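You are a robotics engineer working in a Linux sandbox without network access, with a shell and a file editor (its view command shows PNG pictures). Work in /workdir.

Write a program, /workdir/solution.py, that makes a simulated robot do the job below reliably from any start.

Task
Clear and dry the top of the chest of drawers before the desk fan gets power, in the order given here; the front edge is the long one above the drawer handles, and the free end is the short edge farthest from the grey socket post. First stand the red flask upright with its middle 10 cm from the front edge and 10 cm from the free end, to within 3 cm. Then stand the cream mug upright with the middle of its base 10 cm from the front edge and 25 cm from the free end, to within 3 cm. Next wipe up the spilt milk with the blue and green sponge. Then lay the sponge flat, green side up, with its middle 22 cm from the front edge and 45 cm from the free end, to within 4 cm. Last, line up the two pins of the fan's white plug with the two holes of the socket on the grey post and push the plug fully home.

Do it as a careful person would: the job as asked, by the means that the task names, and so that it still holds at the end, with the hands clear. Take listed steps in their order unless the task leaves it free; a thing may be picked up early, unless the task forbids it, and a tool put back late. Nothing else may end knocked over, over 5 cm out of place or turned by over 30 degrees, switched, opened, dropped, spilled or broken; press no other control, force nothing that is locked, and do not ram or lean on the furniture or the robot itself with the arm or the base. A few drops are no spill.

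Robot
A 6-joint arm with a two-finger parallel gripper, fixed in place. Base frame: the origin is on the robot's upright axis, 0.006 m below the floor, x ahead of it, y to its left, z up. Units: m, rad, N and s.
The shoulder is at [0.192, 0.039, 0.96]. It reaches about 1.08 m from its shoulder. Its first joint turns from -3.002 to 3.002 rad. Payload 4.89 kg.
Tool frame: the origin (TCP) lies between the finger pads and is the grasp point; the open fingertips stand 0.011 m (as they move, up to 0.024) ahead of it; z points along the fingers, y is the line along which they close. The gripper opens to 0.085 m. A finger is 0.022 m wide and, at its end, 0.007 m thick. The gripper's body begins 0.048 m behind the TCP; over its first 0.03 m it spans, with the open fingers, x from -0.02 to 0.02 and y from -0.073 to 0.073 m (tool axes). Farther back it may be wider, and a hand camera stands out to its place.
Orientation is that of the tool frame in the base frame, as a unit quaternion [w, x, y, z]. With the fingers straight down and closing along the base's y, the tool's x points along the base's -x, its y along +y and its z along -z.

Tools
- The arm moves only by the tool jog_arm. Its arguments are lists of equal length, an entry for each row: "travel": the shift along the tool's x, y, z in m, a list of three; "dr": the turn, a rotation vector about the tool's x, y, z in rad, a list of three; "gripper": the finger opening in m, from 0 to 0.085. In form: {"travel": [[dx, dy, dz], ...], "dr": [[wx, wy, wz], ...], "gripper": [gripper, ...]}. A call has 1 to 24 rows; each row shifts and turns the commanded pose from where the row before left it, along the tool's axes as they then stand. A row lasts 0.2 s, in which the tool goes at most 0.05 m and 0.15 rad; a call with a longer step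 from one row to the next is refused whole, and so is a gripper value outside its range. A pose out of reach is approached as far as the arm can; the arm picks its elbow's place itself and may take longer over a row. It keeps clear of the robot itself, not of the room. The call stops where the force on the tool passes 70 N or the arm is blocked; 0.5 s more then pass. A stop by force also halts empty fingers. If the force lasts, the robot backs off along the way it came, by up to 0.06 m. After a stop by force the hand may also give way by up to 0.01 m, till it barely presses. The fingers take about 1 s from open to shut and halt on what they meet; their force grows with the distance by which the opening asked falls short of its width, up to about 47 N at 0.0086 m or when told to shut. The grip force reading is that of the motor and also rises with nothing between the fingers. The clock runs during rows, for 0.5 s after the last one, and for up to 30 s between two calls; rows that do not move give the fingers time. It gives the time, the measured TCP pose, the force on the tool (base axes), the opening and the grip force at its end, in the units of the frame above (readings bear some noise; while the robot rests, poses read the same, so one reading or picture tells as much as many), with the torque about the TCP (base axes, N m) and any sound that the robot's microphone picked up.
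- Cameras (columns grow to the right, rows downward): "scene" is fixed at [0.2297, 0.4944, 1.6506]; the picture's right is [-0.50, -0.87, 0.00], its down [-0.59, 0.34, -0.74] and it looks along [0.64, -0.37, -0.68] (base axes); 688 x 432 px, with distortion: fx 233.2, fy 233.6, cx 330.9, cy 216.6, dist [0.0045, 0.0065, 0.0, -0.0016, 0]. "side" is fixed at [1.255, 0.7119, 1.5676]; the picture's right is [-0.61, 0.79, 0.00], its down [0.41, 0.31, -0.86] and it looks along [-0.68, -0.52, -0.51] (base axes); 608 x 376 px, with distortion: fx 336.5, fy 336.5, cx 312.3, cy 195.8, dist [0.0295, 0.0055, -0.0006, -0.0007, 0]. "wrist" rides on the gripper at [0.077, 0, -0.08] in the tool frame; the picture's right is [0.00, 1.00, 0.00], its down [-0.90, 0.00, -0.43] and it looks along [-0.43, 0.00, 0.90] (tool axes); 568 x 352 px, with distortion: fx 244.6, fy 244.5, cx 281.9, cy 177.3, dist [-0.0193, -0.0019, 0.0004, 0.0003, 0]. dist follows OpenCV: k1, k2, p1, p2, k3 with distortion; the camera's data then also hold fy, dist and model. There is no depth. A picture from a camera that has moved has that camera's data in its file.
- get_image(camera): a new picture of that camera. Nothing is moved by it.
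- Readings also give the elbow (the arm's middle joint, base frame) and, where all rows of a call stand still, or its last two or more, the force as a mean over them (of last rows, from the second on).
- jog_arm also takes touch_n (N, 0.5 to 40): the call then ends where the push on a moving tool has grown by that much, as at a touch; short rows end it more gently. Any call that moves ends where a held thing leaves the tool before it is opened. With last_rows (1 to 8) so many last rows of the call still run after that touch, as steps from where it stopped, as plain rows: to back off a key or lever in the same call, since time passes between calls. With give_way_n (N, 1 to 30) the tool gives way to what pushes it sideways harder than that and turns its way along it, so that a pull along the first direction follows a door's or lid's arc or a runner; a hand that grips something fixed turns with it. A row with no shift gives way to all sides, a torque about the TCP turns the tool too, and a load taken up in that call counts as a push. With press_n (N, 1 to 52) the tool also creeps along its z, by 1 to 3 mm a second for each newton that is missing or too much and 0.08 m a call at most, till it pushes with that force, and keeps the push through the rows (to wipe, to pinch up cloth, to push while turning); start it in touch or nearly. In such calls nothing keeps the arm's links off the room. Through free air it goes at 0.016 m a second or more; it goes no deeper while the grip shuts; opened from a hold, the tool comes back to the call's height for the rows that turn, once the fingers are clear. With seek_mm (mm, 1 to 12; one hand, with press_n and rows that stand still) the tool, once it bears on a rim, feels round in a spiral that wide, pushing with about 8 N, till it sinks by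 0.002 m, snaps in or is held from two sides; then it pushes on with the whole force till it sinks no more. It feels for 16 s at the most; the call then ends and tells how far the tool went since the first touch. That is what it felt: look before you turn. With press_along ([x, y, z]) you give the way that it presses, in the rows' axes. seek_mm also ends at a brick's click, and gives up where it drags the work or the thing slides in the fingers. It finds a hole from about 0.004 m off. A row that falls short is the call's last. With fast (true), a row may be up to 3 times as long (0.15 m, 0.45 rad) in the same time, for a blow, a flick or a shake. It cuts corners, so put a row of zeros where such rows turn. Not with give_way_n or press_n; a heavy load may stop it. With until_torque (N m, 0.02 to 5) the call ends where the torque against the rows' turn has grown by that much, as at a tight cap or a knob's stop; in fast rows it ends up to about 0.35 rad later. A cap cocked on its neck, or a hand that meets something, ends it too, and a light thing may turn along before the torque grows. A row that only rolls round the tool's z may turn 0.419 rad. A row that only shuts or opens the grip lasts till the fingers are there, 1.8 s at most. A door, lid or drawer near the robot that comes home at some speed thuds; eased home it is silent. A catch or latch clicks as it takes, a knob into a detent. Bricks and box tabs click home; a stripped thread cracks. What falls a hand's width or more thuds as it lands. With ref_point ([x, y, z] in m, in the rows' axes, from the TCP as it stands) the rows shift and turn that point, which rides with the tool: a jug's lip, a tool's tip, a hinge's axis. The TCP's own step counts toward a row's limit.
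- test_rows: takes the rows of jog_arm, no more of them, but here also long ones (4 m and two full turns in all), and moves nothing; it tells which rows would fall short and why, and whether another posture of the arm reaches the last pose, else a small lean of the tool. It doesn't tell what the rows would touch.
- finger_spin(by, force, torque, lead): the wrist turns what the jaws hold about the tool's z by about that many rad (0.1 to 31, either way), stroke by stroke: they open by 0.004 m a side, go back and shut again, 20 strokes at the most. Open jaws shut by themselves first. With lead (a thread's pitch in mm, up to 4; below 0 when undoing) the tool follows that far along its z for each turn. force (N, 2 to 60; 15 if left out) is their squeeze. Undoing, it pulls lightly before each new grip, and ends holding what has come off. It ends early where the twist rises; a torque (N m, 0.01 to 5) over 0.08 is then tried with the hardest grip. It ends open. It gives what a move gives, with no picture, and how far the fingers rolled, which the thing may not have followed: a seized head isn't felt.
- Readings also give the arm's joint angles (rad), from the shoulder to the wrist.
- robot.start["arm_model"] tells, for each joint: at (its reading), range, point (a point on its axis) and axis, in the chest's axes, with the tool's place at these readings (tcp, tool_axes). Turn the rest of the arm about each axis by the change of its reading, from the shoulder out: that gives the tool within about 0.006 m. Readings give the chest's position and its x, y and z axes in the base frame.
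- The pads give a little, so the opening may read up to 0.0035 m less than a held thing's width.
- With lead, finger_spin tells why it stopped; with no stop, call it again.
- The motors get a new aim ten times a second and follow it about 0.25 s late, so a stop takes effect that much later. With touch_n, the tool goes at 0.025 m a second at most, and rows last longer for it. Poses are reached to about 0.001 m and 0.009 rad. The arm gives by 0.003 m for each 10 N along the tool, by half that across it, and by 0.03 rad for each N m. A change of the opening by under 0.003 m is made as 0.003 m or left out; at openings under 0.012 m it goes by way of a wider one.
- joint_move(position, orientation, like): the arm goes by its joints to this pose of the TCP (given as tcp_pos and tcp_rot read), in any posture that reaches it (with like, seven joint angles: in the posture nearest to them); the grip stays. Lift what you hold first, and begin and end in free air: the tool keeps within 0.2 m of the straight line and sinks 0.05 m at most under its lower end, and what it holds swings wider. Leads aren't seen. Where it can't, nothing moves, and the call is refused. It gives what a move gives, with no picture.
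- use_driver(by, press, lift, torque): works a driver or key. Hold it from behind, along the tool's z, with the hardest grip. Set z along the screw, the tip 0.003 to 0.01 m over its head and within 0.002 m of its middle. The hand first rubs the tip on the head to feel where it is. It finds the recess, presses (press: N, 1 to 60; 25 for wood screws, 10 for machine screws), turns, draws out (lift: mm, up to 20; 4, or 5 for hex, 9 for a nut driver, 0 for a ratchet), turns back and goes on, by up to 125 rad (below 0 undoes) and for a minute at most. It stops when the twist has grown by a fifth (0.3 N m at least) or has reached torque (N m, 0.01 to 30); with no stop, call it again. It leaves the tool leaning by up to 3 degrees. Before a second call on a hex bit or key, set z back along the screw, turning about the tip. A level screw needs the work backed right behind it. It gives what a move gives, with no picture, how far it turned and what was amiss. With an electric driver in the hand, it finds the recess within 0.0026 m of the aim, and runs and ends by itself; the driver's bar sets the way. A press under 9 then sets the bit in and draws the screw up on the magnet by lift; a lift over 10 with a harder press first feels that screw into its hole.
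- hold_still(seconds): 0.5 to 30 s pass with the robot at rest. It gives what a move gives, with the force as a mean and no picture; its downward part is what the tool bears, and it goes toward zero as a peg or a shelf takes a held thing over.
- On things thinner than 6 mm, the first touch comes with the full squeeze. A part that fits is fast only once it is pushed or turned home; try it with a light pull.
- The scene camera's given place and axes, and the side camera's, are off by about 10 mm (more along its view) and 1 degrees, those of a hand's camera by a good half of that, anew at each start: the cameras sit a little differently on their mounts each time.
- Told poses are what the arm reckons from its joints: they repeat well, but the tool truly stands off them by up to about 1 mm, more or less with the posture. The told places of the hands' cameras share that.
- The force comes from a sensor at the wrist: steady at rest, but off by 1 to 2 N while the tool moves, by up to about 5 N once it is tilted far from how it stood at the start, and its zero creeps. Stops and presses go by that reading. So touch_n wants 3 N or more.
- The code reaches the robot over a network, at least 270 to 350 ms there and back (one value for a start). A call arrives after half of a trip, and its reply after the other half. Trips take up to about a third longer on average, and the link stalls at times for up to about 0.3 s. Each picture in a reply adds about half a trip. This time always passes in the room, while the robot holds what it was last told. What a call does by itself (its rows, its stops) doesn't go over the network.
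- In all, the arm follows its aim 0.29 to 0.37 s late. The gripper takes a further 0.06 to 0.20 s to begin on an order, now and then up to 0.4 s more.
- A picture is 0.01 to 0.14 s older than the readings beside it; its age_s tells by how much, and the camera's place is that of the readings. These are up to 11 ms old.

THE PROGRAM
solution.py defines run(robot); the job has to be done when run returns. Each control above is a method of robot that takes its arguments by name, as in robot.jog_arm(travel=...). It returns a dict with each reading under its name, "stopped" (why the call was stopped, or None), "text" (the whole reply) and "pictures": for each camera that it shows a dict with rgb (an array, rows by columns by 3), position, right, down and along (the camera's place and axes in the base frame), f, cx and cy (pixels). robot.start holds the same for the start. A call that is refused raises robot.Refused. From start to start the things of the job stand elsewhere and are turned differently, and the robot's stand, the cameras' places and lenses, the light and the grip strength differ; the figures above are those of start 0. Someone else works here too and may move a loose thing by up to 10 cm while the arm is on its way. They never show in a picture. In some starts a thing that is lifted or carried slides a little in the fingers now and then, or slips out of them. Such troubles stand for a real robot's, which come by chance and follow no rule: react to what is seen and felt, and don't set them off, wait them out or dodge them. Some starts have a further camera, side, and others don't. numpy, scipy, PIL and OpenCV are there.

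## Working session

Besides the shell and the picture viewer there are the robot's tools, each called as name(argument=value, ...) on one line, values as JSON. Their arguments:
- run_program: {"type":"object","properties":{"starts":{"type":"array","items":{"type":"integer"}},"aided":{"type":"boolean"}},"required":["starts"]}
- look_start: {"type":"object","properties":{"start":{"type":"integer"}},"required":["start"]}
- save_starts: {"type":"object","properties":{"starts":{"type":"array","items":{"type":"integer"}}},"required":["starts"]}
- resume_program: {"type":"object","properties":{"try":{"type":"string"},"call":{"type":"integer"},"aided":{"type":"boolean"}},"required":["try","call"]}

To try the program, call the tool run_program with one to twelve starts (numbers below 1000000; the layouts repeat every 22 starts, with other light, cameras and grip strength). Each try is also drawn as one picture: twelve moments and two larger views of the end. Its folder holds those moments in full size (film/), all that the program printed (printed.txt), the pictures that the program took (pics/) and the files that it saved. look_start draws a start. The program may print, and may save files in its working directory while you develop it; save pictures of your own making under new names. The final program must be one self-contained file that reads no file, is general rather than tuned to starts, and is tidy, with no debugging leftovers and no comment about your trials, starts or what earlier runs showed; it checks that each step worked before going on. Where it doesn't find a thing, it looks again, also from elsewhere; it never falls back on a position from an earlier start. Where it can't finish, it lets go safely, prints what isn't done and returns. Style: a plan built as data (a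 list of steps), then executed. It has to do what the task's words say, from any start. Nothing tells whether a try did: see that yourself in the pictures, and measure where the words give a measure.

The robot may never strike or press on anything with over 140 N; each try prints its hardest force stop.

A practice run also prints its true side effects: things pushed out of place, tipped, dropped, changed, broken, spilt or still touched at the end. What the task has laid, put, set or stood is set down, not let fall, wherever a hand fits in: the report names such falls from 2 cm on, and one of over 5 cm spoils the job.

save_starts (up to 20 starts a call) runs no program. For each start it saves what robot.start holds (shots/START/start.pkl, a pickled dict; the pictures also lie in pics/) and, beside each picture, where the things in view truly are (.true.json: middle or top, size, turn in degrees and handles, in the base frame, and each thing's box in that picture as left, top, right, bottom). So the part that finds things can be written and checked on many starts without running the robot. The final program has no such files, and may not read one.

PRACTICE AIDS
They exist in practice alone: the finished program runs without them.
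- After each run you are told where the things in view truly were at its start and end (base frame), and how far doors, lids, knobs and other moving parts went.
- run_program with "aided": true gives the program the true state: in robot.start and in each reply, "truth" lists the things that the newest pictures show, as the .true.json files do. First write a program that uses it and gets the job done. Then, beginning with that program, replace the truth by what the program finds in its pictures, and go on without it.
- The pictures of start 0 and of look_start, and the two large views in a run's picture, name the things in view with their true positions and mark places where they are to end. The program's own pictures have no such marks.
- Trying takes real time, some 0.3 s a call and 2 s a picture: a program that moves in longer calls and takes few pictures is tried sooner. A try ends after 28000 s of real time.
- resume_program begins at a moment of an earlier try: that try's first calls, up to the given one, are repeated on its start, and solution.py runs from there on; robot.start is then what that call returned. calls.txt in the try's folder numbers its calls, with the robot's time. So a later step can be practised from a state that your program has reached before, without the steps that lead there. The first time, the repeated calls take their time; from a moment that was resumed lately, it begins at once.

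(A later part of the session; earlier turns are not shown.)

```bash
cd /workdir; cat > dev/summ2.py <<'E'
import json,glob,pickle,numpy as np
for s in range(40):
    th={}
    for f in glob.glob(f'shots/{s}/pics/*.true.json'):
        for t in json.load(open(f))['things']: th[t['name']]=t
    c=th['chest top']; a=np.radians(c['yaw']); u=np.array([np.cos(a),np.sin(a)]); v=np.array([-u[1],u[0]])
    o=np.array(c['top'][:2])-u*.437-v*.234
    def L(n):
        if n not in th: return ' '*14
        p=np.array(th[n]['centre'][:2])-o; return '(%.3f,%.3f)'%(p@u,p@v)
    print(s,c['top'],c['yaw'],'fl',L('vacuum flask'),'mug',L('mug'),'sp',L('sponge'),'pl',L('desk fan plug'),th['desk fan plug']['tilt'],int(th['desk fan plug']['yaw']-c['yaw']),'so',L('socket'),'fan',L('desk fan'),'spr',L('spray bottle'))
E
python3 dev/summ2.py
cat > dev/mont.py <<'E'
import sys
from PIL import Image
out=sys.argv[1]; cols=int(sys.argv[2]); sc=float(sys.argv[3]); fs=sys.argv[4:]
ims=[Image.open(f).convert('RGB') for f in fs]
ims=[i.resize((int(i.width*sc),int(i.height*sc)),Image.LANCZOS) for i in ims]
w=max(i.width for i in ims);h=max(i.height for i in ims)
rows=(len(ims)+cols-1)//cols
M=Image.new('RGB',(w*cols,h*rows))
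for k,i in enumerate(ims): M.paste(i,((k%cols)*w,(k//cols)*h))
M.save(out)
E
python3 dev/mont.py pics/m1.png 3 0.95 shots/{0,1,2,3,4,5,6,7,10}/pics/000_scene.png
python3 dev/mont.py pics/m2.png 3 1.1 shots/{0,1,2,3,4,5,6,7,10}/pics/000_wrist.png
```

```text
0 [0.633, 0.077, 0.926] -84.0 fl (0.151,0.150) mug (0.620,0.075) sp (0.358,0.237) pl (0.802,0.074) 7 137 so (0.900,0.073) fan                spr               
1 [0.619, -0.129, 0.914] -95.0 fl (0.198,0.222) mug (0.487,0.226) sp (0.328,0.234) pl (0.755,0.065) 18 -83 so (0.901,0.074) fan                spr               
2 [0.706, 0.016, 0.925] -84.0 fl (0.383,0.116) mug (0.602,0.060) sp (0.440,0.419) pl (0.788,0.085) 1 -95 so (0.901,0.074) fan                spr               
3 [0.685, -0.065, 0.925] -96.0 fl (0.264,0.055) mug (0.633,0.077) sp (0.443,0.293) pl (0.774,0.065) 32 -56 so (0.900,0.073) fan                spr               
4 [0.623, -0.006, 0.921] -84.0 fl (0.169,0.130) mug (0.604,0.060) sp (0.366,0.348) pl (0.817,0.046) 27 94 so (0.899,0.071) fan (0.702,0.307) spr (0.200,0.342)
5 [0.672, -0.151, 0.923] -96.0 fl (0.289,0.112) mug (0.624,0.049) sp (0.417,0.254) pl (0.731,0.032) 28 51 so (0.900,0.073) fan                spr               
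6 [0.68, -0.026, 0.915] -93.0 fl (0.292,0.130) mug (0.616,0.050) sp (0.390,0.259) pl (0.730,0.031) 7 23 so (0.899,0.070) fan                spr               
7 [0.71, -0.005, 0.923] -85.0 fl (0.299,0.193) mug (0.630,0.076) sp (0.450,0.367) pl (0.818,0.113) 1 259 so (0.900,0.071) fan                spr               
8 [0.659, 0.066, 0.927] -85.0 fl (0.318,0.168) mug (0.631,0.039) sp (0.334,0.344) pl (0.727,0.017) 1 -42 so (0.902,0.076) fan                spr (0.199,0.340)
9 [0.692, 0.066, 0.917] -84.0 fl (0.167,0.154) mug (0.604,0.050) sp (0.399,0.288) pl (0.783,0.088) 32 -54 so (0.902,0.076) fan                spr               
10 [0.512, 0.444, 0.927] -47.0 fl (0.237,0.091) mug (0.611,0.042) sp (0.389,0.238) pl (0.856,0.085) 0 198 so (0.902,0.075) fan                spr               
11 [0.643, -0.086, 0.91] -93.0 fl (0.191,0.063) mug (0.605,0.040) sp (0.415,0.341) pl (0.719,0.045) 1 106 so (0.901,0.074) fan                spr               
12 [0.639, -0.081, 0.912] -91.0 fl (0.311,0.169) mug (0.436,0.207) sp (0.363,0.353) pl (0.671,0.037) 3 -66 so (0.899,0.071) fan (0.702,0.307) spr               
13 [0.697, -0.075, 0.911] -97.0 fl (0.415,0.192) mug (0.621,0.075) sp (0.389,0.368) pl (0.705,0.048) 5 -38 so (0.901,0.074) fan                spr               
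14 [0.686, -0.087, 0.912] -90.0 fl (0.375,0.041) mug (0.625,0.047) sp (0.306,0.215) pl (0.841,0.049) 0 248 so (0.899,0.071) fan                spr               
15 [0.651, -0.068, 0.911] -94.0 fl (0.268,0.088) mug (0.456,0.224) sp (0.326,0.343) pl (0.824,0.056) 0 211 so (0.901,0.075) fan                spr               
16 [0.678, 0.038, 0.912] -85.0 fl (0.278,0.089) mug (0.486,0.221) sp (0.224,0.238) pl (0.753,0.034) 32 -71 so (0.902,0.075) fan                spr               
17 [0.643, -0.118, 0.924] -94.0 fl (0.348,0.067) mug (0.610,0.058) sp (0.342,0.300) pl (0.777,0.011) 1 133 so (0.899,0.068) fan                spr               
18 [0.647, 0.049, 0.929] -86.0 fl (0.473,0.263) mug (0.607,0.062) sp (0.246,0.221) pl (0.704,0.064) 1 124 so (0.901,0.075) fan                spr               
19 [0.655, -0.149, 0.927] -97.0 fl (0.228,0.068) mug (0.621,0.075) sp (0.383,0.356) pl (0.814,0.094) 1 14 so (0.901,0.074) fan                spr               
20 [0.685, 0.005, 0.913] -87.0 fl (0.168,0.184) mug (0.608,0.041) sp (0.373,0.257) pl (0.761,0.037) 1 222 so (0.900,0.073) fan                spr               
21 [0.619, 0.021, 0.922] -83.0 fl (0.254,0.138) mug (0.606,0.052) sp (0.370,0.270) pl (0.688,0.069) 1 109 so (0.900,0.070) fan                spr               
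22 [0.633, 0.077, 0.926] -84.0 fl (0.151,0.150) mug (0.620,0.075) sp (0.358,0.237) pl (0.802,0.074) 7 137 so (0.900,0.073) fan                spr               
23 [0.619, -0.129, 0.92] -95.0 fl (0.198,0.222) mug (0.487,0.226) sp (0.328,0.234) pl (0.755,0.065) 18 -83 so (0.901,0.074) fan                spr               
24 [0.706, 0.016, 0.911] -84.0 fl (0.383,0.116) mug (0.602,0.060) sp (0.440,0.419) pl (0.788,0.085) 1 -95 so (0.901,0.074) fan                spr               
25 [0.685, -0.065, 0.914] -96.0 fl (0.264,0.055) mug (0.633,0.077) sp (0.443,0.293) pl (0.774,0.065) 32 -56 so (0.900,0.073) fan                spr               
26 [0.623, -0.006, 0.925] -84.0 fl (0.169,0.130) mug (0.604,0.060) sp (0.366,0.348) pl (0.817,0.046) 27 94 so (0.899,0.071) fan                spr               
27 [0.672, -0.151, 0.914] -96.0 fl (0.289,0.112) mug (0.624,0.049) sp (0.417,0.254) pl (0.731,0.032) 28 51 so (0.900,0.073) fan                spr               
28 [0.68, -0.026, 0.924] -93.0 fl (0.292,0.130) mug (0.616,0.050) sp (0.390,0.259) pl (0.730,0.031) 7 23 so (0.899,0.070) fan                spr               Traceback (most recent call last):
  File "/workdir/dev/summ2.py", line 6, in <module>
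    c=th['chest top']; a=np.radians(c['yaw']); u=np.array([np.cos(a),np.sin(a)]); v=np.array([-u[1],u[0]])
      ~~^^^^^^^^^^^^^
KeyError: 'chest top'
```

View /workdir/pics/m1.png

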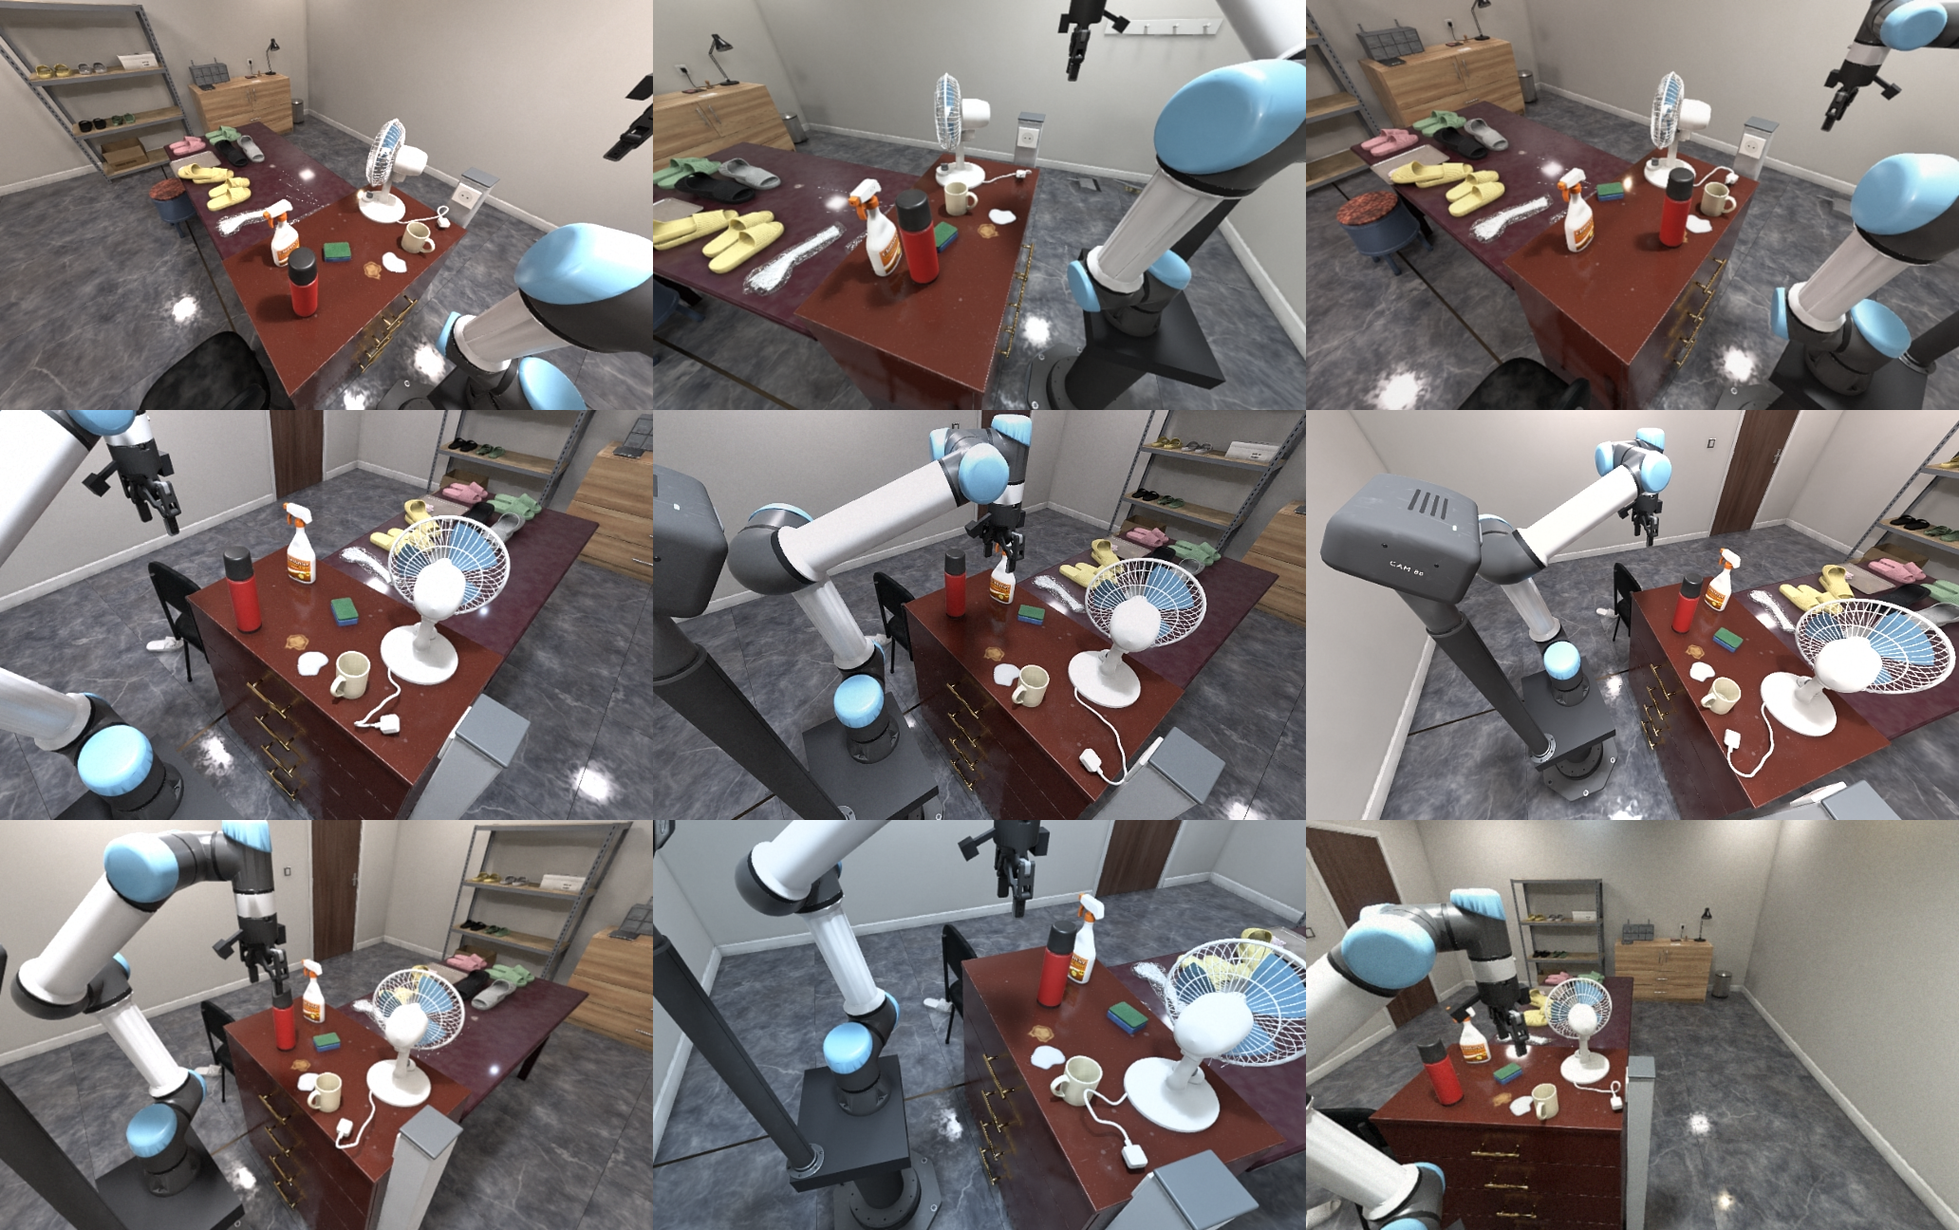

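View /workdir/pics/m2.png

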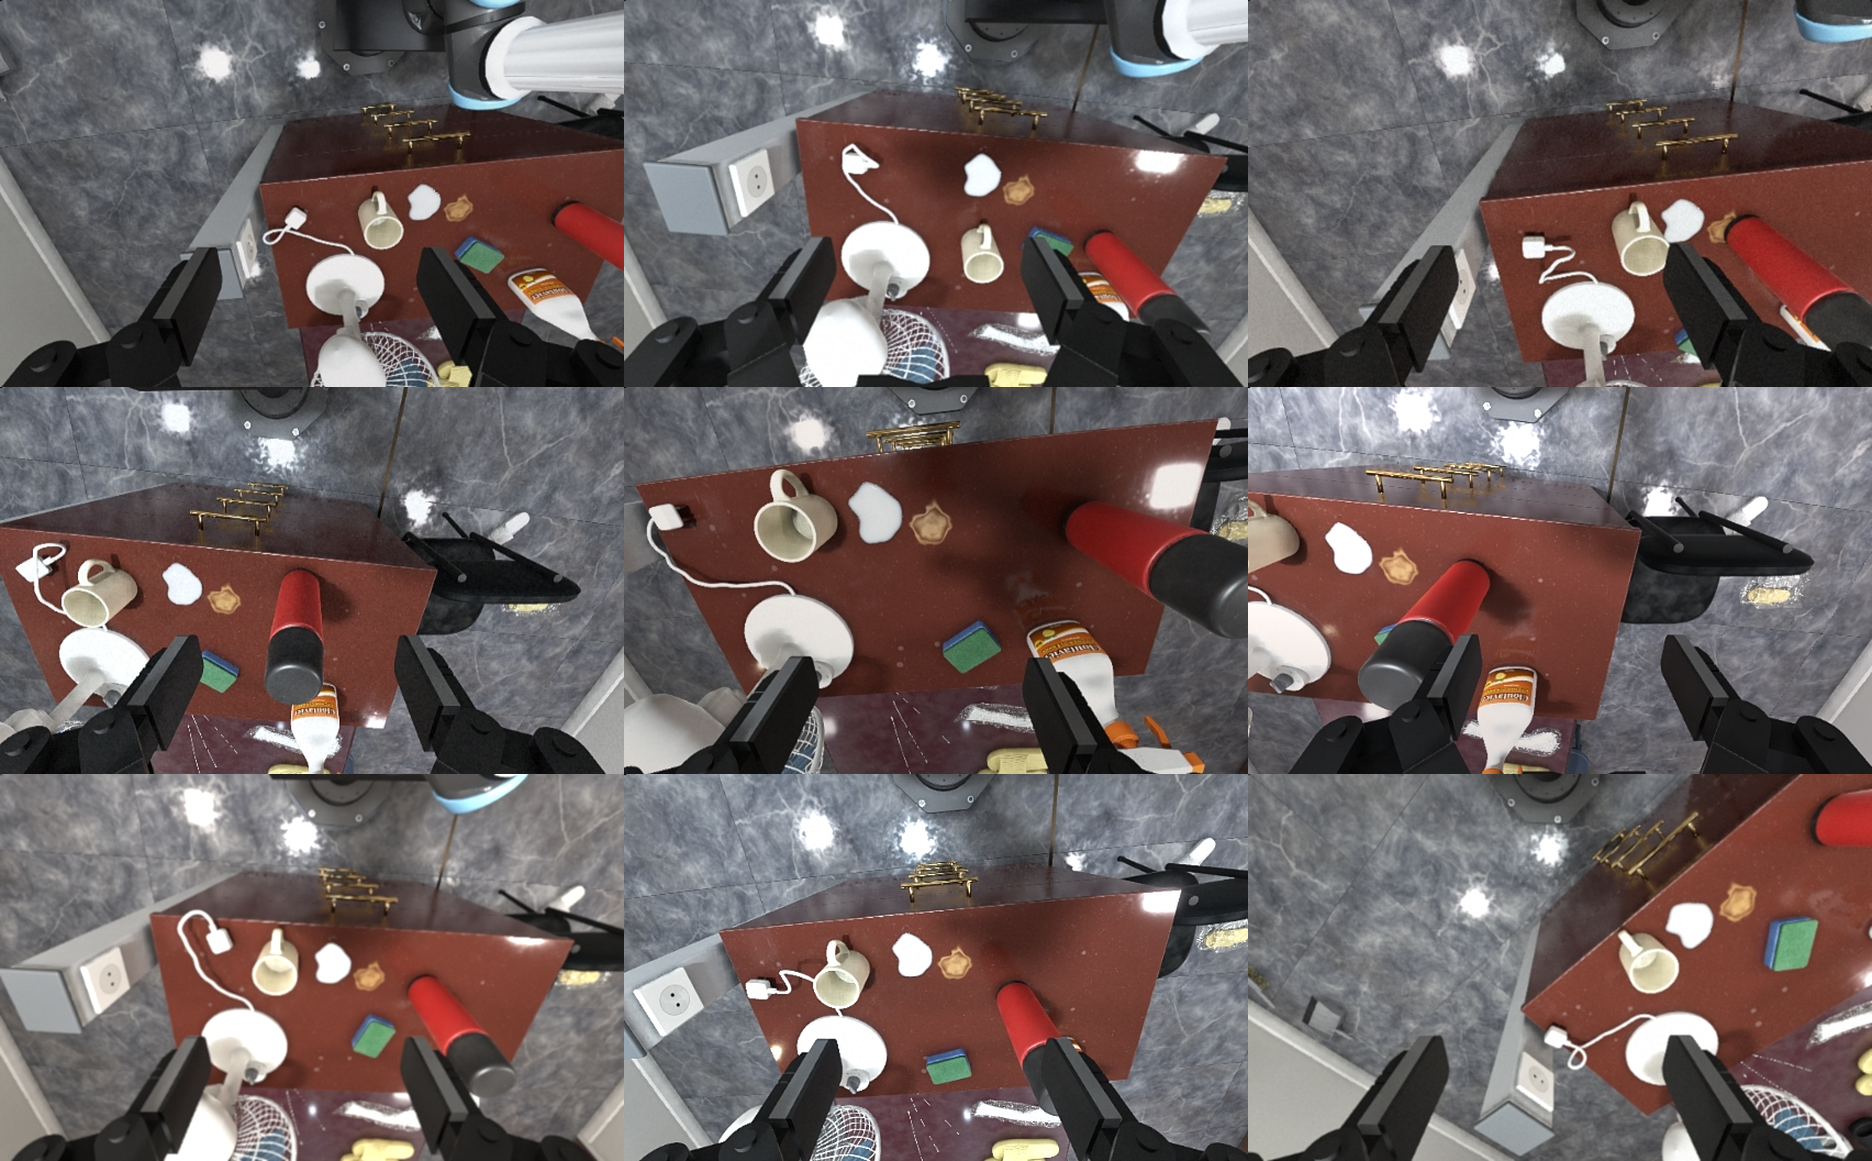

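```bash
cd /workdir; cat > solution.py <<'E'
import numpy as np, pickle, os
from scipy.spatial.transform import Rotation as Rot

def pose(r):
    w,x,y,z=r['tcp_rot']; return np.array(r['tcp_pos']),Rot.from_quat([x,y,z,w]).as_matrix()
class Arm:
    def __init__(s,robot):
        s.r=robot; s.last=robot.start; s.p,s.R=pose(robot.start); s.g=0.085
    def go(s,p,R=None,g=None,**kw):
        R=s.R if R is None else R
        if g is not None: s.g=g
        rv=Rot.from_matrix(s.R.T@R).as_rotvec(); d=np.array(p)-s.p
        n=int(max(1,np.ceil(np.linalg.norm(d)/.045),np.ceil(np.linalg.norm(rv)/.14)))
        T=[];Rc=s.R.copy()
        for i in range(n):
            T.append((Rc.T@d/n).tolist()); Rc=Rc@Rot.from_rotvec(rv/n).as_matrix()
        for i in range(0,n,24):
            t=T[i:i+24]
            s.last=s.r.jog_arm(travel=t,dr=[(rv/n).tolist()]*len(t),gripper=[s.g]*len(t),**kw)
        s.p=np.array(p,float); s.R=R
        pm,Rm=pose(s.last)
        print('go',np.round(p,3),'err',np.round(pm-s.p,4),np.round(Rot.from_matrix(R.T@Rm).as_rotvec(),4),s.last['stopped'],list(s.last['pictures']))
        return s.last
def down(yaw,tilt=0):
    return Rot.from_euler('z',yaw).as_matrix()@np.diag([-1.,1,-1])@Rot.from_euler('y',tilt).as_matrix()
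def run(robot):
    print(os.getcwd(),os.listdir('.'))
    A=Arm(robot)
    th={t['name']:t for t in robot.start['truth']}
    print(th)
    pl=np.array(th['desk fan plug']['centre']); so=np.array(th['socket']['centre'])
    a=np.radians(th['socket']['yaw'])+np.pi
    u=np.array([np.sin(a),-np.cos(a),0]); v=np.array([np.cos(a),np.sin(a),0])
    def look(t,R,dist):
        c=t-R@np.array([-.43,0,.9])*dist
        A.go(c-R@np.array([.077,0,-.08]),R)
        r=robot.get_image(camera='wrist')
        return r
    A.go([A.p[0],A.p[1],1.4]); print(A.last['text'])
    look(pl,down(a),0.45)
    look(pl,down(a),0.25)
    r=look(pl,down(a),0.18); print({k:v for k,v in r.items() if k!='pictures'})
    look(pl,down(a-0.8),0.18)
    look(pl,down(a-1.57),0.18)
    look(so,down(a-1.57,-0.3),0.25)
    look(so,down(a-1.57,-0.7),0.2)
    robot.get_image(camera='scene');robot.get_image(camera='side')
E
```

```text
(no output)
```

run_program(starts=[0,3,6], aided=true)

```text
start 0: the program ran to its end; ended at 19 s after 17 calls; force stops 0; side effects: sponge was laid on the spill, not wiped over it; picture: runs/003_start0/film.png
truly, at the start (base frame, m): vacuum flask middle [0.52, 0.353, 1.053], turned 173.0 degrees; chest top top [0.633, 0.077, 0.926], turned -84.0 degrees; mug middle [0.494, -0.122, 0.974], turned -174.0 degrees; sponge middle [0.628, 0.156, 0.943]; desk fan plug middle [0.512, -0.303, 0.948], turned 53.0 degrees; socket middle [0.521, -0.4, 1.056], turned -174.0 degrees
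truly, at the end (base frame, m): vacuum flask middle [0.52, 0.353, 1.053], turned 173.0 degrees; chest top top [0.633, 0.077, 0.926], turned -84.0 degrees; mug middle [0.494, -0.122, 0.974], turned -174.0 degrees; sponge middle [0.628, 0.156, 0.943]; desk fan plug middle [0.512, -0.303, 0.948], turned 53.0 degrees; socket middle [0.521, -0.4, 1.056], turned -174.0 degrees; desk fan cord middle [0.576, -0.292, 0.944]; desk fan middle [0.734, -0.178, 1.126], turned 116.0 degrees; desk fan vanes middle [0.772, -0.16, 1.191], turned to -0.0 degrees (shut 0.0, open 180.0); desk fan speed dial middle [0.797, -0.147, 0.974], turned to 0.0 degrees (shut 0.0, open 120.0)
truly, parts that move: desk fan vanes turns from 0 (shut) to 180 (open) degrees: -0 at the start, -0 to -0 on the way, -0 at the end; desk fan speed dial turns from 0 (shut) to 120 (open) degrees: 0 at the start, 0 to 0 on the way, 0 at the end; top chest drawer slides from 0 (shut) to 381 (open) mm: -0 at the start, -0 to -0 on the way, -0 at the end
go [ 0.396 -0.315  1.273] err [-0.0001  0.0002  0.    ] [-0.006  -0.0003  0.0027] None []
go [ 0.482 -0.306  1.093] err [ 0.0001  0.0005 -0.0003] [-0.004  -0.0002  0.0027] None []
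go [ 0.512 -0.303  1.03 ] err [ 0.0003  0.0005 -0.0002] [-0.004  -0.0002  0.0027] None []
{'stopped': None, 'text': 'taken', 'taken': '', 'truth': [{'name': 'vacuum flask', 'centre': [0.52, 0.353, 1.053], 'size': [0.076, 0.076, 0.253], 'yaw': 173.0, 'tilt': 0, 'foot_top_z': [0.926, 1.179]}, {'name': 'chest top', 'top': [0.633, 0.077, 0.926], 'size': [0.874, 0.468], 'yaw': -84.0}, {'name': 'mug', 'centre': [0.494, -0.122, 0.974], 'size': [0.116, 0.078, 0.095], 'yaw': -174.0, 'tilt': 0, 'foot_top_z': [0.926, 1.021], 'handles': [[0.44, -0.127, 0.982]]}, {'name': 'sponge', 'centre': [0.628, 0.156, 0.943], 'corners': [[0.634, 0.103, 0.929], [0.675, 0.183, 0.929], [0.622, 0.21, 0.929], [0.581, 0.13, 0.943]], 'top_z': 0.958}, {'name': 'desk fan plug', 'centre': [0.512, -0.303, 0.948], 'size': [0.036, 0.04, 0.043], 'yaw': 53.0, 'tilt': 7, 'foot_top_z': [0.924, 0.971]}, {'name': 'socket', 'centre': [0.521, -0.4, 1.056], 'size': [0.084, 0.084, 0.022], 'yaw': -174.0, 'tilt': 90, 'foot_top_z': [1.014, 1.098]}, {'name': 'desk fan cord', 'centre': [0.576, -0.292, 0.944], 'corners': [[0.568, -0.375, 0.971], [0.631, -0.162, 0.938], [0.631, -0.162, 0.938], [0.547, -0.374, 0.971]], 'top_z': 0.973}, {'name': 'desk fan', 'centre': [0.734, -0.178, 1.126], 'size': [0.268, 0.22, 0.399], 'yaw': 116.0, 'tilt': 0, 'foot_top_z': [0.926, 1.325], 'handles': [[0.739, -0.176, 1.064]]}, {'name': 'desk fan speed dial', 'centre': [0.797, -0.147, 0.974], 'handles': [[0.797, -0.147, 0.972]], 'moves': 'turns', 'axis': [0.0, 0.0, -1.0], 'pivot': [0.797, -0.147, 0.962], 'now': 0.0, 'shut_open': [0.0, 120.0]}, {'name': 'desk fan vanes', 'centre': [0.772, -0.16, 1.191], 'moves': 'turns', 'axis': [-0.9, -0.44, 0.0], 'pivot': [0.748, -0.172, 1.191], 'now': -0.0, 'shut_open': [0.0, 180.0]}, {'name': 'top chest drawer',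 'centre': [0.559, 0.069, 0.789], 'handles': [[0.361, 0.048, 0.811]], 'moves': 'slides', 'axis': [-0.99, -0.11, 0.0], 'now': -0.0, 'shut_open': [0.0, 0.381]}]}
go [ 0.512 -0.303  1.03 ] err [0.0002 0.0002 0.    ] [-0.0007 -0.0019 -0.0012] None []
go [ 0.512 -0.303  1.03 ] err [-0.0001  0.0001  0.    ] [-0.0013 -0.0015  0.0023] None []
go [ 0.513 -0.328  1.186] err [0.0002 0.0002 0.0002] [ 0.0015  0.0015 -0.0006] None []
go [ 0.513 -0.329  1.127] err [-0.0001  0.0003  0.0005] [-0.0015  0.0017  0.0021] None []

start 3: the program ran to its end; ended at 20 s after 17 calls; force stops 0; side effects: sponge was laid on the spill, not wiped over it; picture: runs/003_start3/film.png
truly, at the start (base frame, m): vacuum flask middle [0.525, 0.126, 1.051], turned -129.0 degrees; chest top top [0.685, -0.065, 0.925], turned -96.0 degrees; mug middle [0.508, -0.243, 0.972], turned 174.0 degrees; sponge middle [0.743, -0.077, 0.941]; desk fan plug middle [0.482, -0.383, 0.943], turned -152.0 degrees; socket middle [0.476, -0.509, 1.055], turned 174.0 degrees; flask cup middle [0.525, 0.126, 1.157], turned -129.0 degrees
truly, at the end (base frame, m): vacuum flask middle [0.525, 0.126, 1.051], turned -129.0 degrees; chest top top [0.685, -0.065, 0.925], turned -96.0 degrees; mug middle [0.508, -0.243, 0.972], turned 174.0 degrees; sponge middle [0.743, -0.077, 0.941]; desk fan plug middle [0.482, -0.383, 0.943], turned -152.0 degrees; socket middle [0.476, -0.509, 1.055], turned 174.0 degrees; desk fan cord middle [0.514, -0.337, 0.958]; desk fan middle [0.731, -0.336, 1.124], turned 104.0 degrees; desk fan vanes middle [0.771, -0.326, 1.19], turned to -0.0 degrees (shut 0.0, open 180.0); desk fan speed dial middle [0.799, -0.319, 0.972], turned to 0.0 degrees (shut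 0.0, open 120.0)
truly, parts that move: desk fan vanes turns from 0 (shut) to 180 (open) degrees: -0 at the start, -0 to -0 on the way, -0 at the end; desk fan speed dial turns from 0 (shut) to 120 (open) degrees: 0 at the start, 0 to 0 on the way, 0 at the end; top chest drawer slides from 0 (shut) to 381 (open) mm: -0 at the start, -0 to -0 on the way, -0 at the end
.371  1.268] err [-0.0005 -0.0003  0.0004] [-0.0022 -0.0039 -0.0027] None []
go [ 0.452 -0.38   1.088] err [-0.0001 -0.0006  0.0005] [ 0.0019 -0.0021 -0.0027] None []
go [ 0.482 -0.383  1.025] err [-0.0004 -0.      0.0005] [ 0.0019 -0.0021 -0.0027] None []
{'stopped': None, 'text': 'taken', 'taken': '', 'truth': [{'name': 'vacuum flask', 'centre': [0.525, 0.126, 1.051], 'size': [0.076, 0.076, 0.253], 'yaw': -129.0, 'tilt': 0, 'foot_top_z': [0.925, 1.178]}, {'name': 'chest top', 'top': [0.685, -0.065, 0.925], 'size': [0.874, 0.468], 'yaw': -96.0}, {'name': 'mug', 'centre': [0.508, -0.243, 0.972], 'size': [0.116, 0.078, 0.095], 'yaw': 174.0, 'tilt': 0, 'foot_top_z': [0.925, 1.02], 'handles': [[0.454, -0.237, 0.98]]}, {'name': 'sponge', 'centre': [0.743, -0.077, 0.941], 'corners': [[0.737, -0.131, 0.928], [0.795, -0.062, 0.928], [0.749, -0.024, 0.942], [0.691, -0.092, 0.954]], 'top_z': 0.957}, {'name': 'desk fan plug', 'centre': [0.482, -0.383, 0.943], 'size': [0.036, 0.04, 0.043], 'yaw': -152.0, 'tilt': 32, 'foot_top_z': [0.915, 0.972]}, {'name': 'socket', 'centre': [0.476, -0.509, 1.055], 'size': [0.084, 0.084, 0.022], 'yaw': 174.0, 'tilt': 90, 'foot_top_z': [1.013, 1.097]}, {'name': 'desk fan cord', 'centre': [0.514, -0.337, 0.958], 'corners': [[0.432, -0.334, 0.976], [0.632, -0.299, 0.937], [0.632, -0.299, 0.937], [0.428, -0.32, 0.961]], 'top_z': 0.99}, {'name': 'desk fan', 'centre': [0.731, -0.336, 1.124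], 'size': [0.268, 0.22, 0.399], 'yaw': 104.0, 'tilt': 0, 'foot_top_z': [0.925, 1.324], 'handles': [[0.735, -0.335, 1.062]]}, {'name': 'desk fan speed dial', 'centre': [0.799, -0.319, 0.972], 'handles': [[0.799, -0.319, 0.971]], 'moves': 'turns', 'axis': [0.0, 0.0, -1.0], 'pivot': [0.799, -0.319, 0.961], 'now': 0.0, 'shut_open': [0.0, 120.0]}, {'name': 'desk fan vanes', 'centre': [0.771, -0.326, 1.19], 'moves': 'turns', 'axis': [-0.97, -0.24, 0.0], 'pivot': [0.745, -0.332, 1.19], 'now': -0.0, 'shut_open': [0.0, 180.0]}, {'name': 'top chest drawer', 'centre': [0.611, -0.057, 0.787], 'handles': [[0.413, -0.037, 0.809]], 'moves': 'slides', 'axis': [-0.99, 0.1, 0.0], 'now': -0.0, 'shut_open': [0.0, 0.381]}]}
go [ 0.482 -0.383  1.025] err [0.     0.0002 0.0007] [ 0.0027 -0.0035 -0.0007] None []
go [ 0.482 -0.383  1.025] err [-0.0004  0.      0.0008] [ 0.0027 -0.003  -0.0007] None []
go [ 0.483 -0.437  1.185] err [-0.0003 -0.0002  0.0001] [-0.0003  0.0002 -0.0023] None []
go [ 0.483 -0.438  1.126] err [-0.0002  0.0001  0.0008] [ 0.0029 -0.0014  0.0005] None []

start 6: the program ran to its end; ended at 19 s after 17 calls; force stops 0; side effects: sponge was laid on the spill, not wiped over it; picture: runs/003_start6/film.png
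truly, at the start (base frame, m): vacuum flask middle [0.584, 0.124, 1.041], turned -12.0 degrees; chest top top [0.68, -0.026, 0.915], turned -93.0 degrees; mug middle [0.487, -0.195, 0.962], turned 177.0 degrees; sponge middle [0.707, 0.02, 0.931]; desk fan plug middle [0.462, -0.308, 0.936], turned -70.0 degrees; socket middle [0.492, -0.479, 1.045], turned 177.0 degrees; flask cup middle [0.584, 0.124, 1.147], turned -12.0 degrees
truly, at the end (base frame, m): vacuum flask middle [0.584, 0.124, 1.041], turned -12.0 degrees; chest top top [0.68, -0.026, 0.915], turned -93.0 degrees; mug middle [0.487, -0.195, 0.962], turned 177.0 degrees; sponge middle [0.707, 0.02, 0.931]; desk fan plug middle [0.462, -0.308, 0.936], turned -70.0 degrees; socket middle [0.492, -0.479, 1.045], turned 177.0 degrees; desk fan cord middle [0.508, -0.331, 0.95]; desk fan middle [0.739, -0.295, 1.114], turned 107.0 degrees; desk fan vanes middle [0.778, -0.283, 1.18], turned to -0.0 degrees (shut 0.0, open 180.0); desk fan speed dial middle [0.806, -0.275, 0.962], turned to 0.0 degrees (shut 0.0, open 120.0)
truly, parts that move: desk fan vanes turns from 0 (shut) to 180 (open) degrees: -0 at the start, -0 to -0 on the way, -0 at the end; desk fan speed dial turns from 0 (shut) to 120 (open) degrees: 0 at the start, 0 to 0 on the way, 0 at the end; top chest drawer slides from 0 (shut) to 381 (open) mm: -0 at the start, -0 to -0 on the way, -0 at the end
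 [ 0.346 -0.302  1.261] err [-0.0002 -0.0004  0.0002] [-0.002   0.0001 -0.0024] None []
go [ 0.432 -0.306  1.081] err [ 0.0003  0.     -0.0001] [ 0.0021  0.0039 -0.0024] None []
go [ 0.462 -0.308  1.018] err [-0.0002  0.0002  0.0002] [ 0.004   0.0019 -0.0024] None []
{'stopped': None, 'text': 'taken', 'taken': '', 'truth': [{'name': 'vacuum flask', 'centre': [0.584, 0.124, 1.041], 'size': [0.076, 0.076, 0.253], 'yaw': -12.0, 'tilt': 0, 'foot_top_z': [0.915, 1.168]}, {'name': 'chest top', 'top': [0.68, -0.026, 0.915], 'size': [0.874, 0.468], 'yaw': -93.0}, {'name': 'mug', 'centre': [0.487, -0.195, 0.962], 'size': [0.116, 0.078, 0.095], 'yaw': 177.0, 'tilt': 0, 'foot_top_z': [0.915, 1.01], 'handles': [[0.433, -0.192, 0.97]]}, {'name': 'sponge', 'centre': [0.707, 0.02, 0.931], 'corners': [[0.736, -0.026, 0.918], [0.76, 0.029, 0.918], [0.679, 0.066, 0.932], [0.654, 0.011, 0.918]], 'top_z': 0.947}, {'name': 'desk fan plug', 'centre': [0.462, -0.308, 0.936], 'size': [0.036, 0.04, 0.043], 'yaw': -70.0, 'tilt': 7, 'foot_top_z': [0.912, 0.96]}, {'name': 'socket', 'centre': [0.492, -0.479, 1.045], 'size': [0.084, 0.084, 0.022], 'yaw': 177.0, 'tilt': 90, 'foot_top_z': [1.003, 1.087]}, {'name': 'desk fan cord', 'centre': [0.508, -0.331, 0.95], 'corners': [[0.425, -0.37, 0.968], [0.639, -0.262, 0.927], [0.639, -0.262, 0.927], [0.404, -0.335, 0.947]], 'top_z': 0.971}, {'name': 'desk fan', 'centre': [0.739, -0.295, 1.114], 'size': [0.268, 0.22, 0.399], 'yaw': 107.0, 'tilt': 0, 'foot_top_z': [0.915, 1.314], 'handles': [[0.743, -0.294, 1.052]]}, {'name': 'desk fan speed dial', 'centre': [0.806, -0.275, 0.962], 'handles': [[0.806, -0.275, 0.961]], 'moves': 'turns', 'axis': [0.0, 0.0, -1.0], 'pivot': [0.806, -0.275, 0.951], 'now': 0.0, 'shut_open': [0.0, 120.0]}, {'name': 'desk fan vanes',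 'centre': [0.778, -0.283, 1.18], 'moves': 'turns', 'axis': [-0.96, -0.29, 0.0], 'pivot': [0.753, -0.291, 1.18], 'now': -0.0, 'shut_open': [0.0, 180.0]}, {'name': 'top chest drawer', 'centre': [0.606, -0.022, 0.777], 'handles': [[0.407, -0.011, 0.799]], 'moves': 'slides', 'axis': [-1.0, 0.06, 0.0], 'now': -0.0, 'shut_open': [0.0, 0.381]}]}
go [ 0.462 -0.308  1.018] err [ 0.0004 -0.     -0.0001] [-0.0008 -0.0018  0.0034] None []
go [ 0.462 -0.308  1.018] err [-0.     -0.0002  0.    ] [ 0.0013 -0.0043 -0.0035] None []
go [ 0.496 -0.407  1.175] err [ 0.0003  0.0006 -0.0002] [ 0.0008  0.0018 -0.0002] None []
go [ 0.496 -0.408  1.116] err [0.0009 0.0002 0.0009] [-0.0045 -0.0016 -0.0018] None []
```

```bash
cd /workdir; ls runs/003_start0 runs/003_start0/pics; head -c 300 runs/003_start0/printed.txt; echo; sed -n 3,18p runs/003_start0/printed.txt | cut -c1-300; cat runs/003_start0/calls.txt | cut -c1-150; python3 dev/mont.py pics/m1.png 3 1.15 runs/003_start0/pics/00[1-9]*.png;  python3 dev/mont.py pics/m2.png 3 1.15 runs/003_start{3,6}/pics/00[3-5]*.png runs/003_start{3,6}/pics/00[7]*.png
```

```text
runs/003_start0:
calls.txt
film
film.png
pics
printed.txt
solution.py

runs/003_start0/pics:
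000_scene.json
000_scene.png
000_side.json
000_side.png
000_wrist.json
000_wrist.png
003_wrist.json
003_wrist.png
006_wrist.json
006_wrist.png
008_wrist.json
008_wrist.png
010_wrist.json
010_wrist.png
013_wrist.json
013_wrist.png
015_wrist.json
015_wrist.png
017_wrist.json
017_wrist.png
018_scene.json
018_scene.png
019_side.json
019_side.png
/workdir/runs/003_start0 ['.link', 'solution.py', 'printed.txt', 'pics']
{'vacuum flask': {'name': 'vacuum flask', 'centre': [0.52, 0.353, 1.053], 'size': [0.076, 0.076, 0.253], 'yaw': 173.0, 'tilt': 0, 'foot_top_z': [0.926, 1.179]}, 'chest top': {'name': 'chest top', 'top': [0.633, 0.077, 0.926], '
go [ 0.279 -0.269  1.4  ] err [ 0.0002 -0.0001 -0.0001] [0. 0. 0.] None []
time: 1.1
tcp_pos: [0.2793, -0.2692, 1.3999]
tcp_rot: [0.0, 0.001, 1.0, 0.0]
wrist_force: [0.7, 0.3, -0.3]
moment: [-0.05, 0.09, -0.01]
grip_width: 0.0853
finger_force: 0.1
joint angles: [-1.285, -0.166, 0.0, 1.002, 0.836, 1.571, -1.281]
elbow: [0.0469, 0.0699, 1.379]
joints allow a turn about the tool's z of: [4.189, -1.745]
chest position: [-0.0, -0.0, 0.96]
chest axes: [[1.0, 0.0, 0.0], [0.0, 1.0, 0.0], [0.0, 0.0, 1.0]]
go [ 0.396 -0.315  1.273] err [-0.0001  0.0002  0.    ] [-0.006  -0.0003  0.0027] None []
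go [ 0.482 -0.306  1.093] err [ 0.0001  0.0005 -0.0003] [-0.004  -0.0002  0.0027] None []
go [ 0.512 -0.303  1.03 ] err [ 0.0003  0.0005 -0.0002] [-0.004  -0.0002  0.0027] None []
1 1.1 s jog_arm
2 2.9 s jog_arm
3 3.2 s get_image
4 5.4 s jog_arm
5 5.8 s get_image
6 7.3 s jog_arm
7 7.7 s get_image
8 10.1 s jog_arm
9 10.4 s get_image
10 12.8 s jog_arm
11 13.1 s get_image
12 15.1 s jog_arm
13 15.4 s get_image
14 17.2 s jog_arm
15 17.5 s get_image
16 18.0 s get_image
17 18.5 s get_imageTraceback (most recent call last):
  File "/workdir/dev/mont.py", line 4, in <module>
    ims=[Image.open(f).convert('RGB') for f in fs]
         ~~~~~~~~~~^^^
    fp = builtins.open(filename, "rb")
FileNotFoundError: [Errno 2] No such file or directory: 'runs/003_start3/pics/00[7]*.png'
```

View /workdir/pics/m1.png

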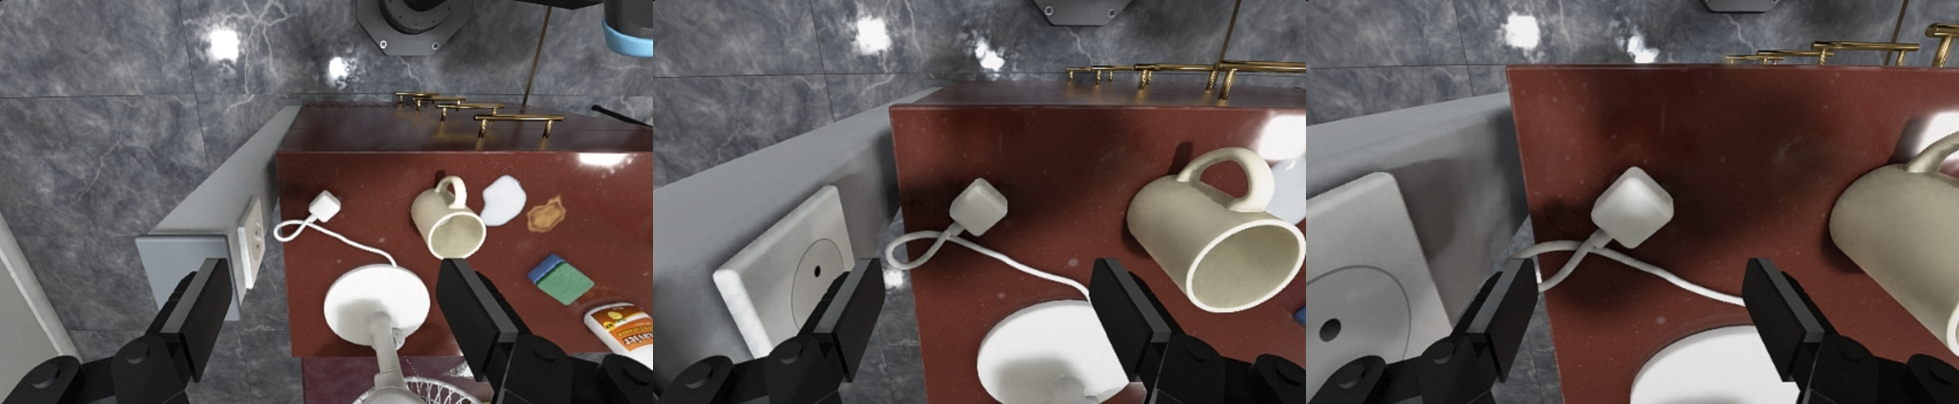

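```bash
cd /workdir; ls runs/003_start3/pics runs/003_start6/pics | grep png | tr '\n' ' '; python3 dev/mont.py pics/m1.png 3 1.15 runs/003_start0/pics/01[0-9]*.png;  python3 dev/mont.py pics/m2.png 3 1.15 $(ls runs/003_start3/pics/*wrist.png | sed -n '4,6p') $(ls runs/003_start6/pics/*wrist.png | sed -n '4,6p')
```

```text
000_scene.png 000_side.png 000_wrist.png 003_wrist.png 006_wrist.png 008_wrist.png 010_wrist.png 013_wrist.png 015_wrist.png 017_wrist.png 018_scene.png 019_side.png 000_scene.png 000_side.png 000_wrist.png 003_wrist.png 006_wrist.png 008_wrist.png 010_wrist.png 013_wrist.png 015_wrist.png 017_wrist.png 018_scene.png 019_side.png 
```

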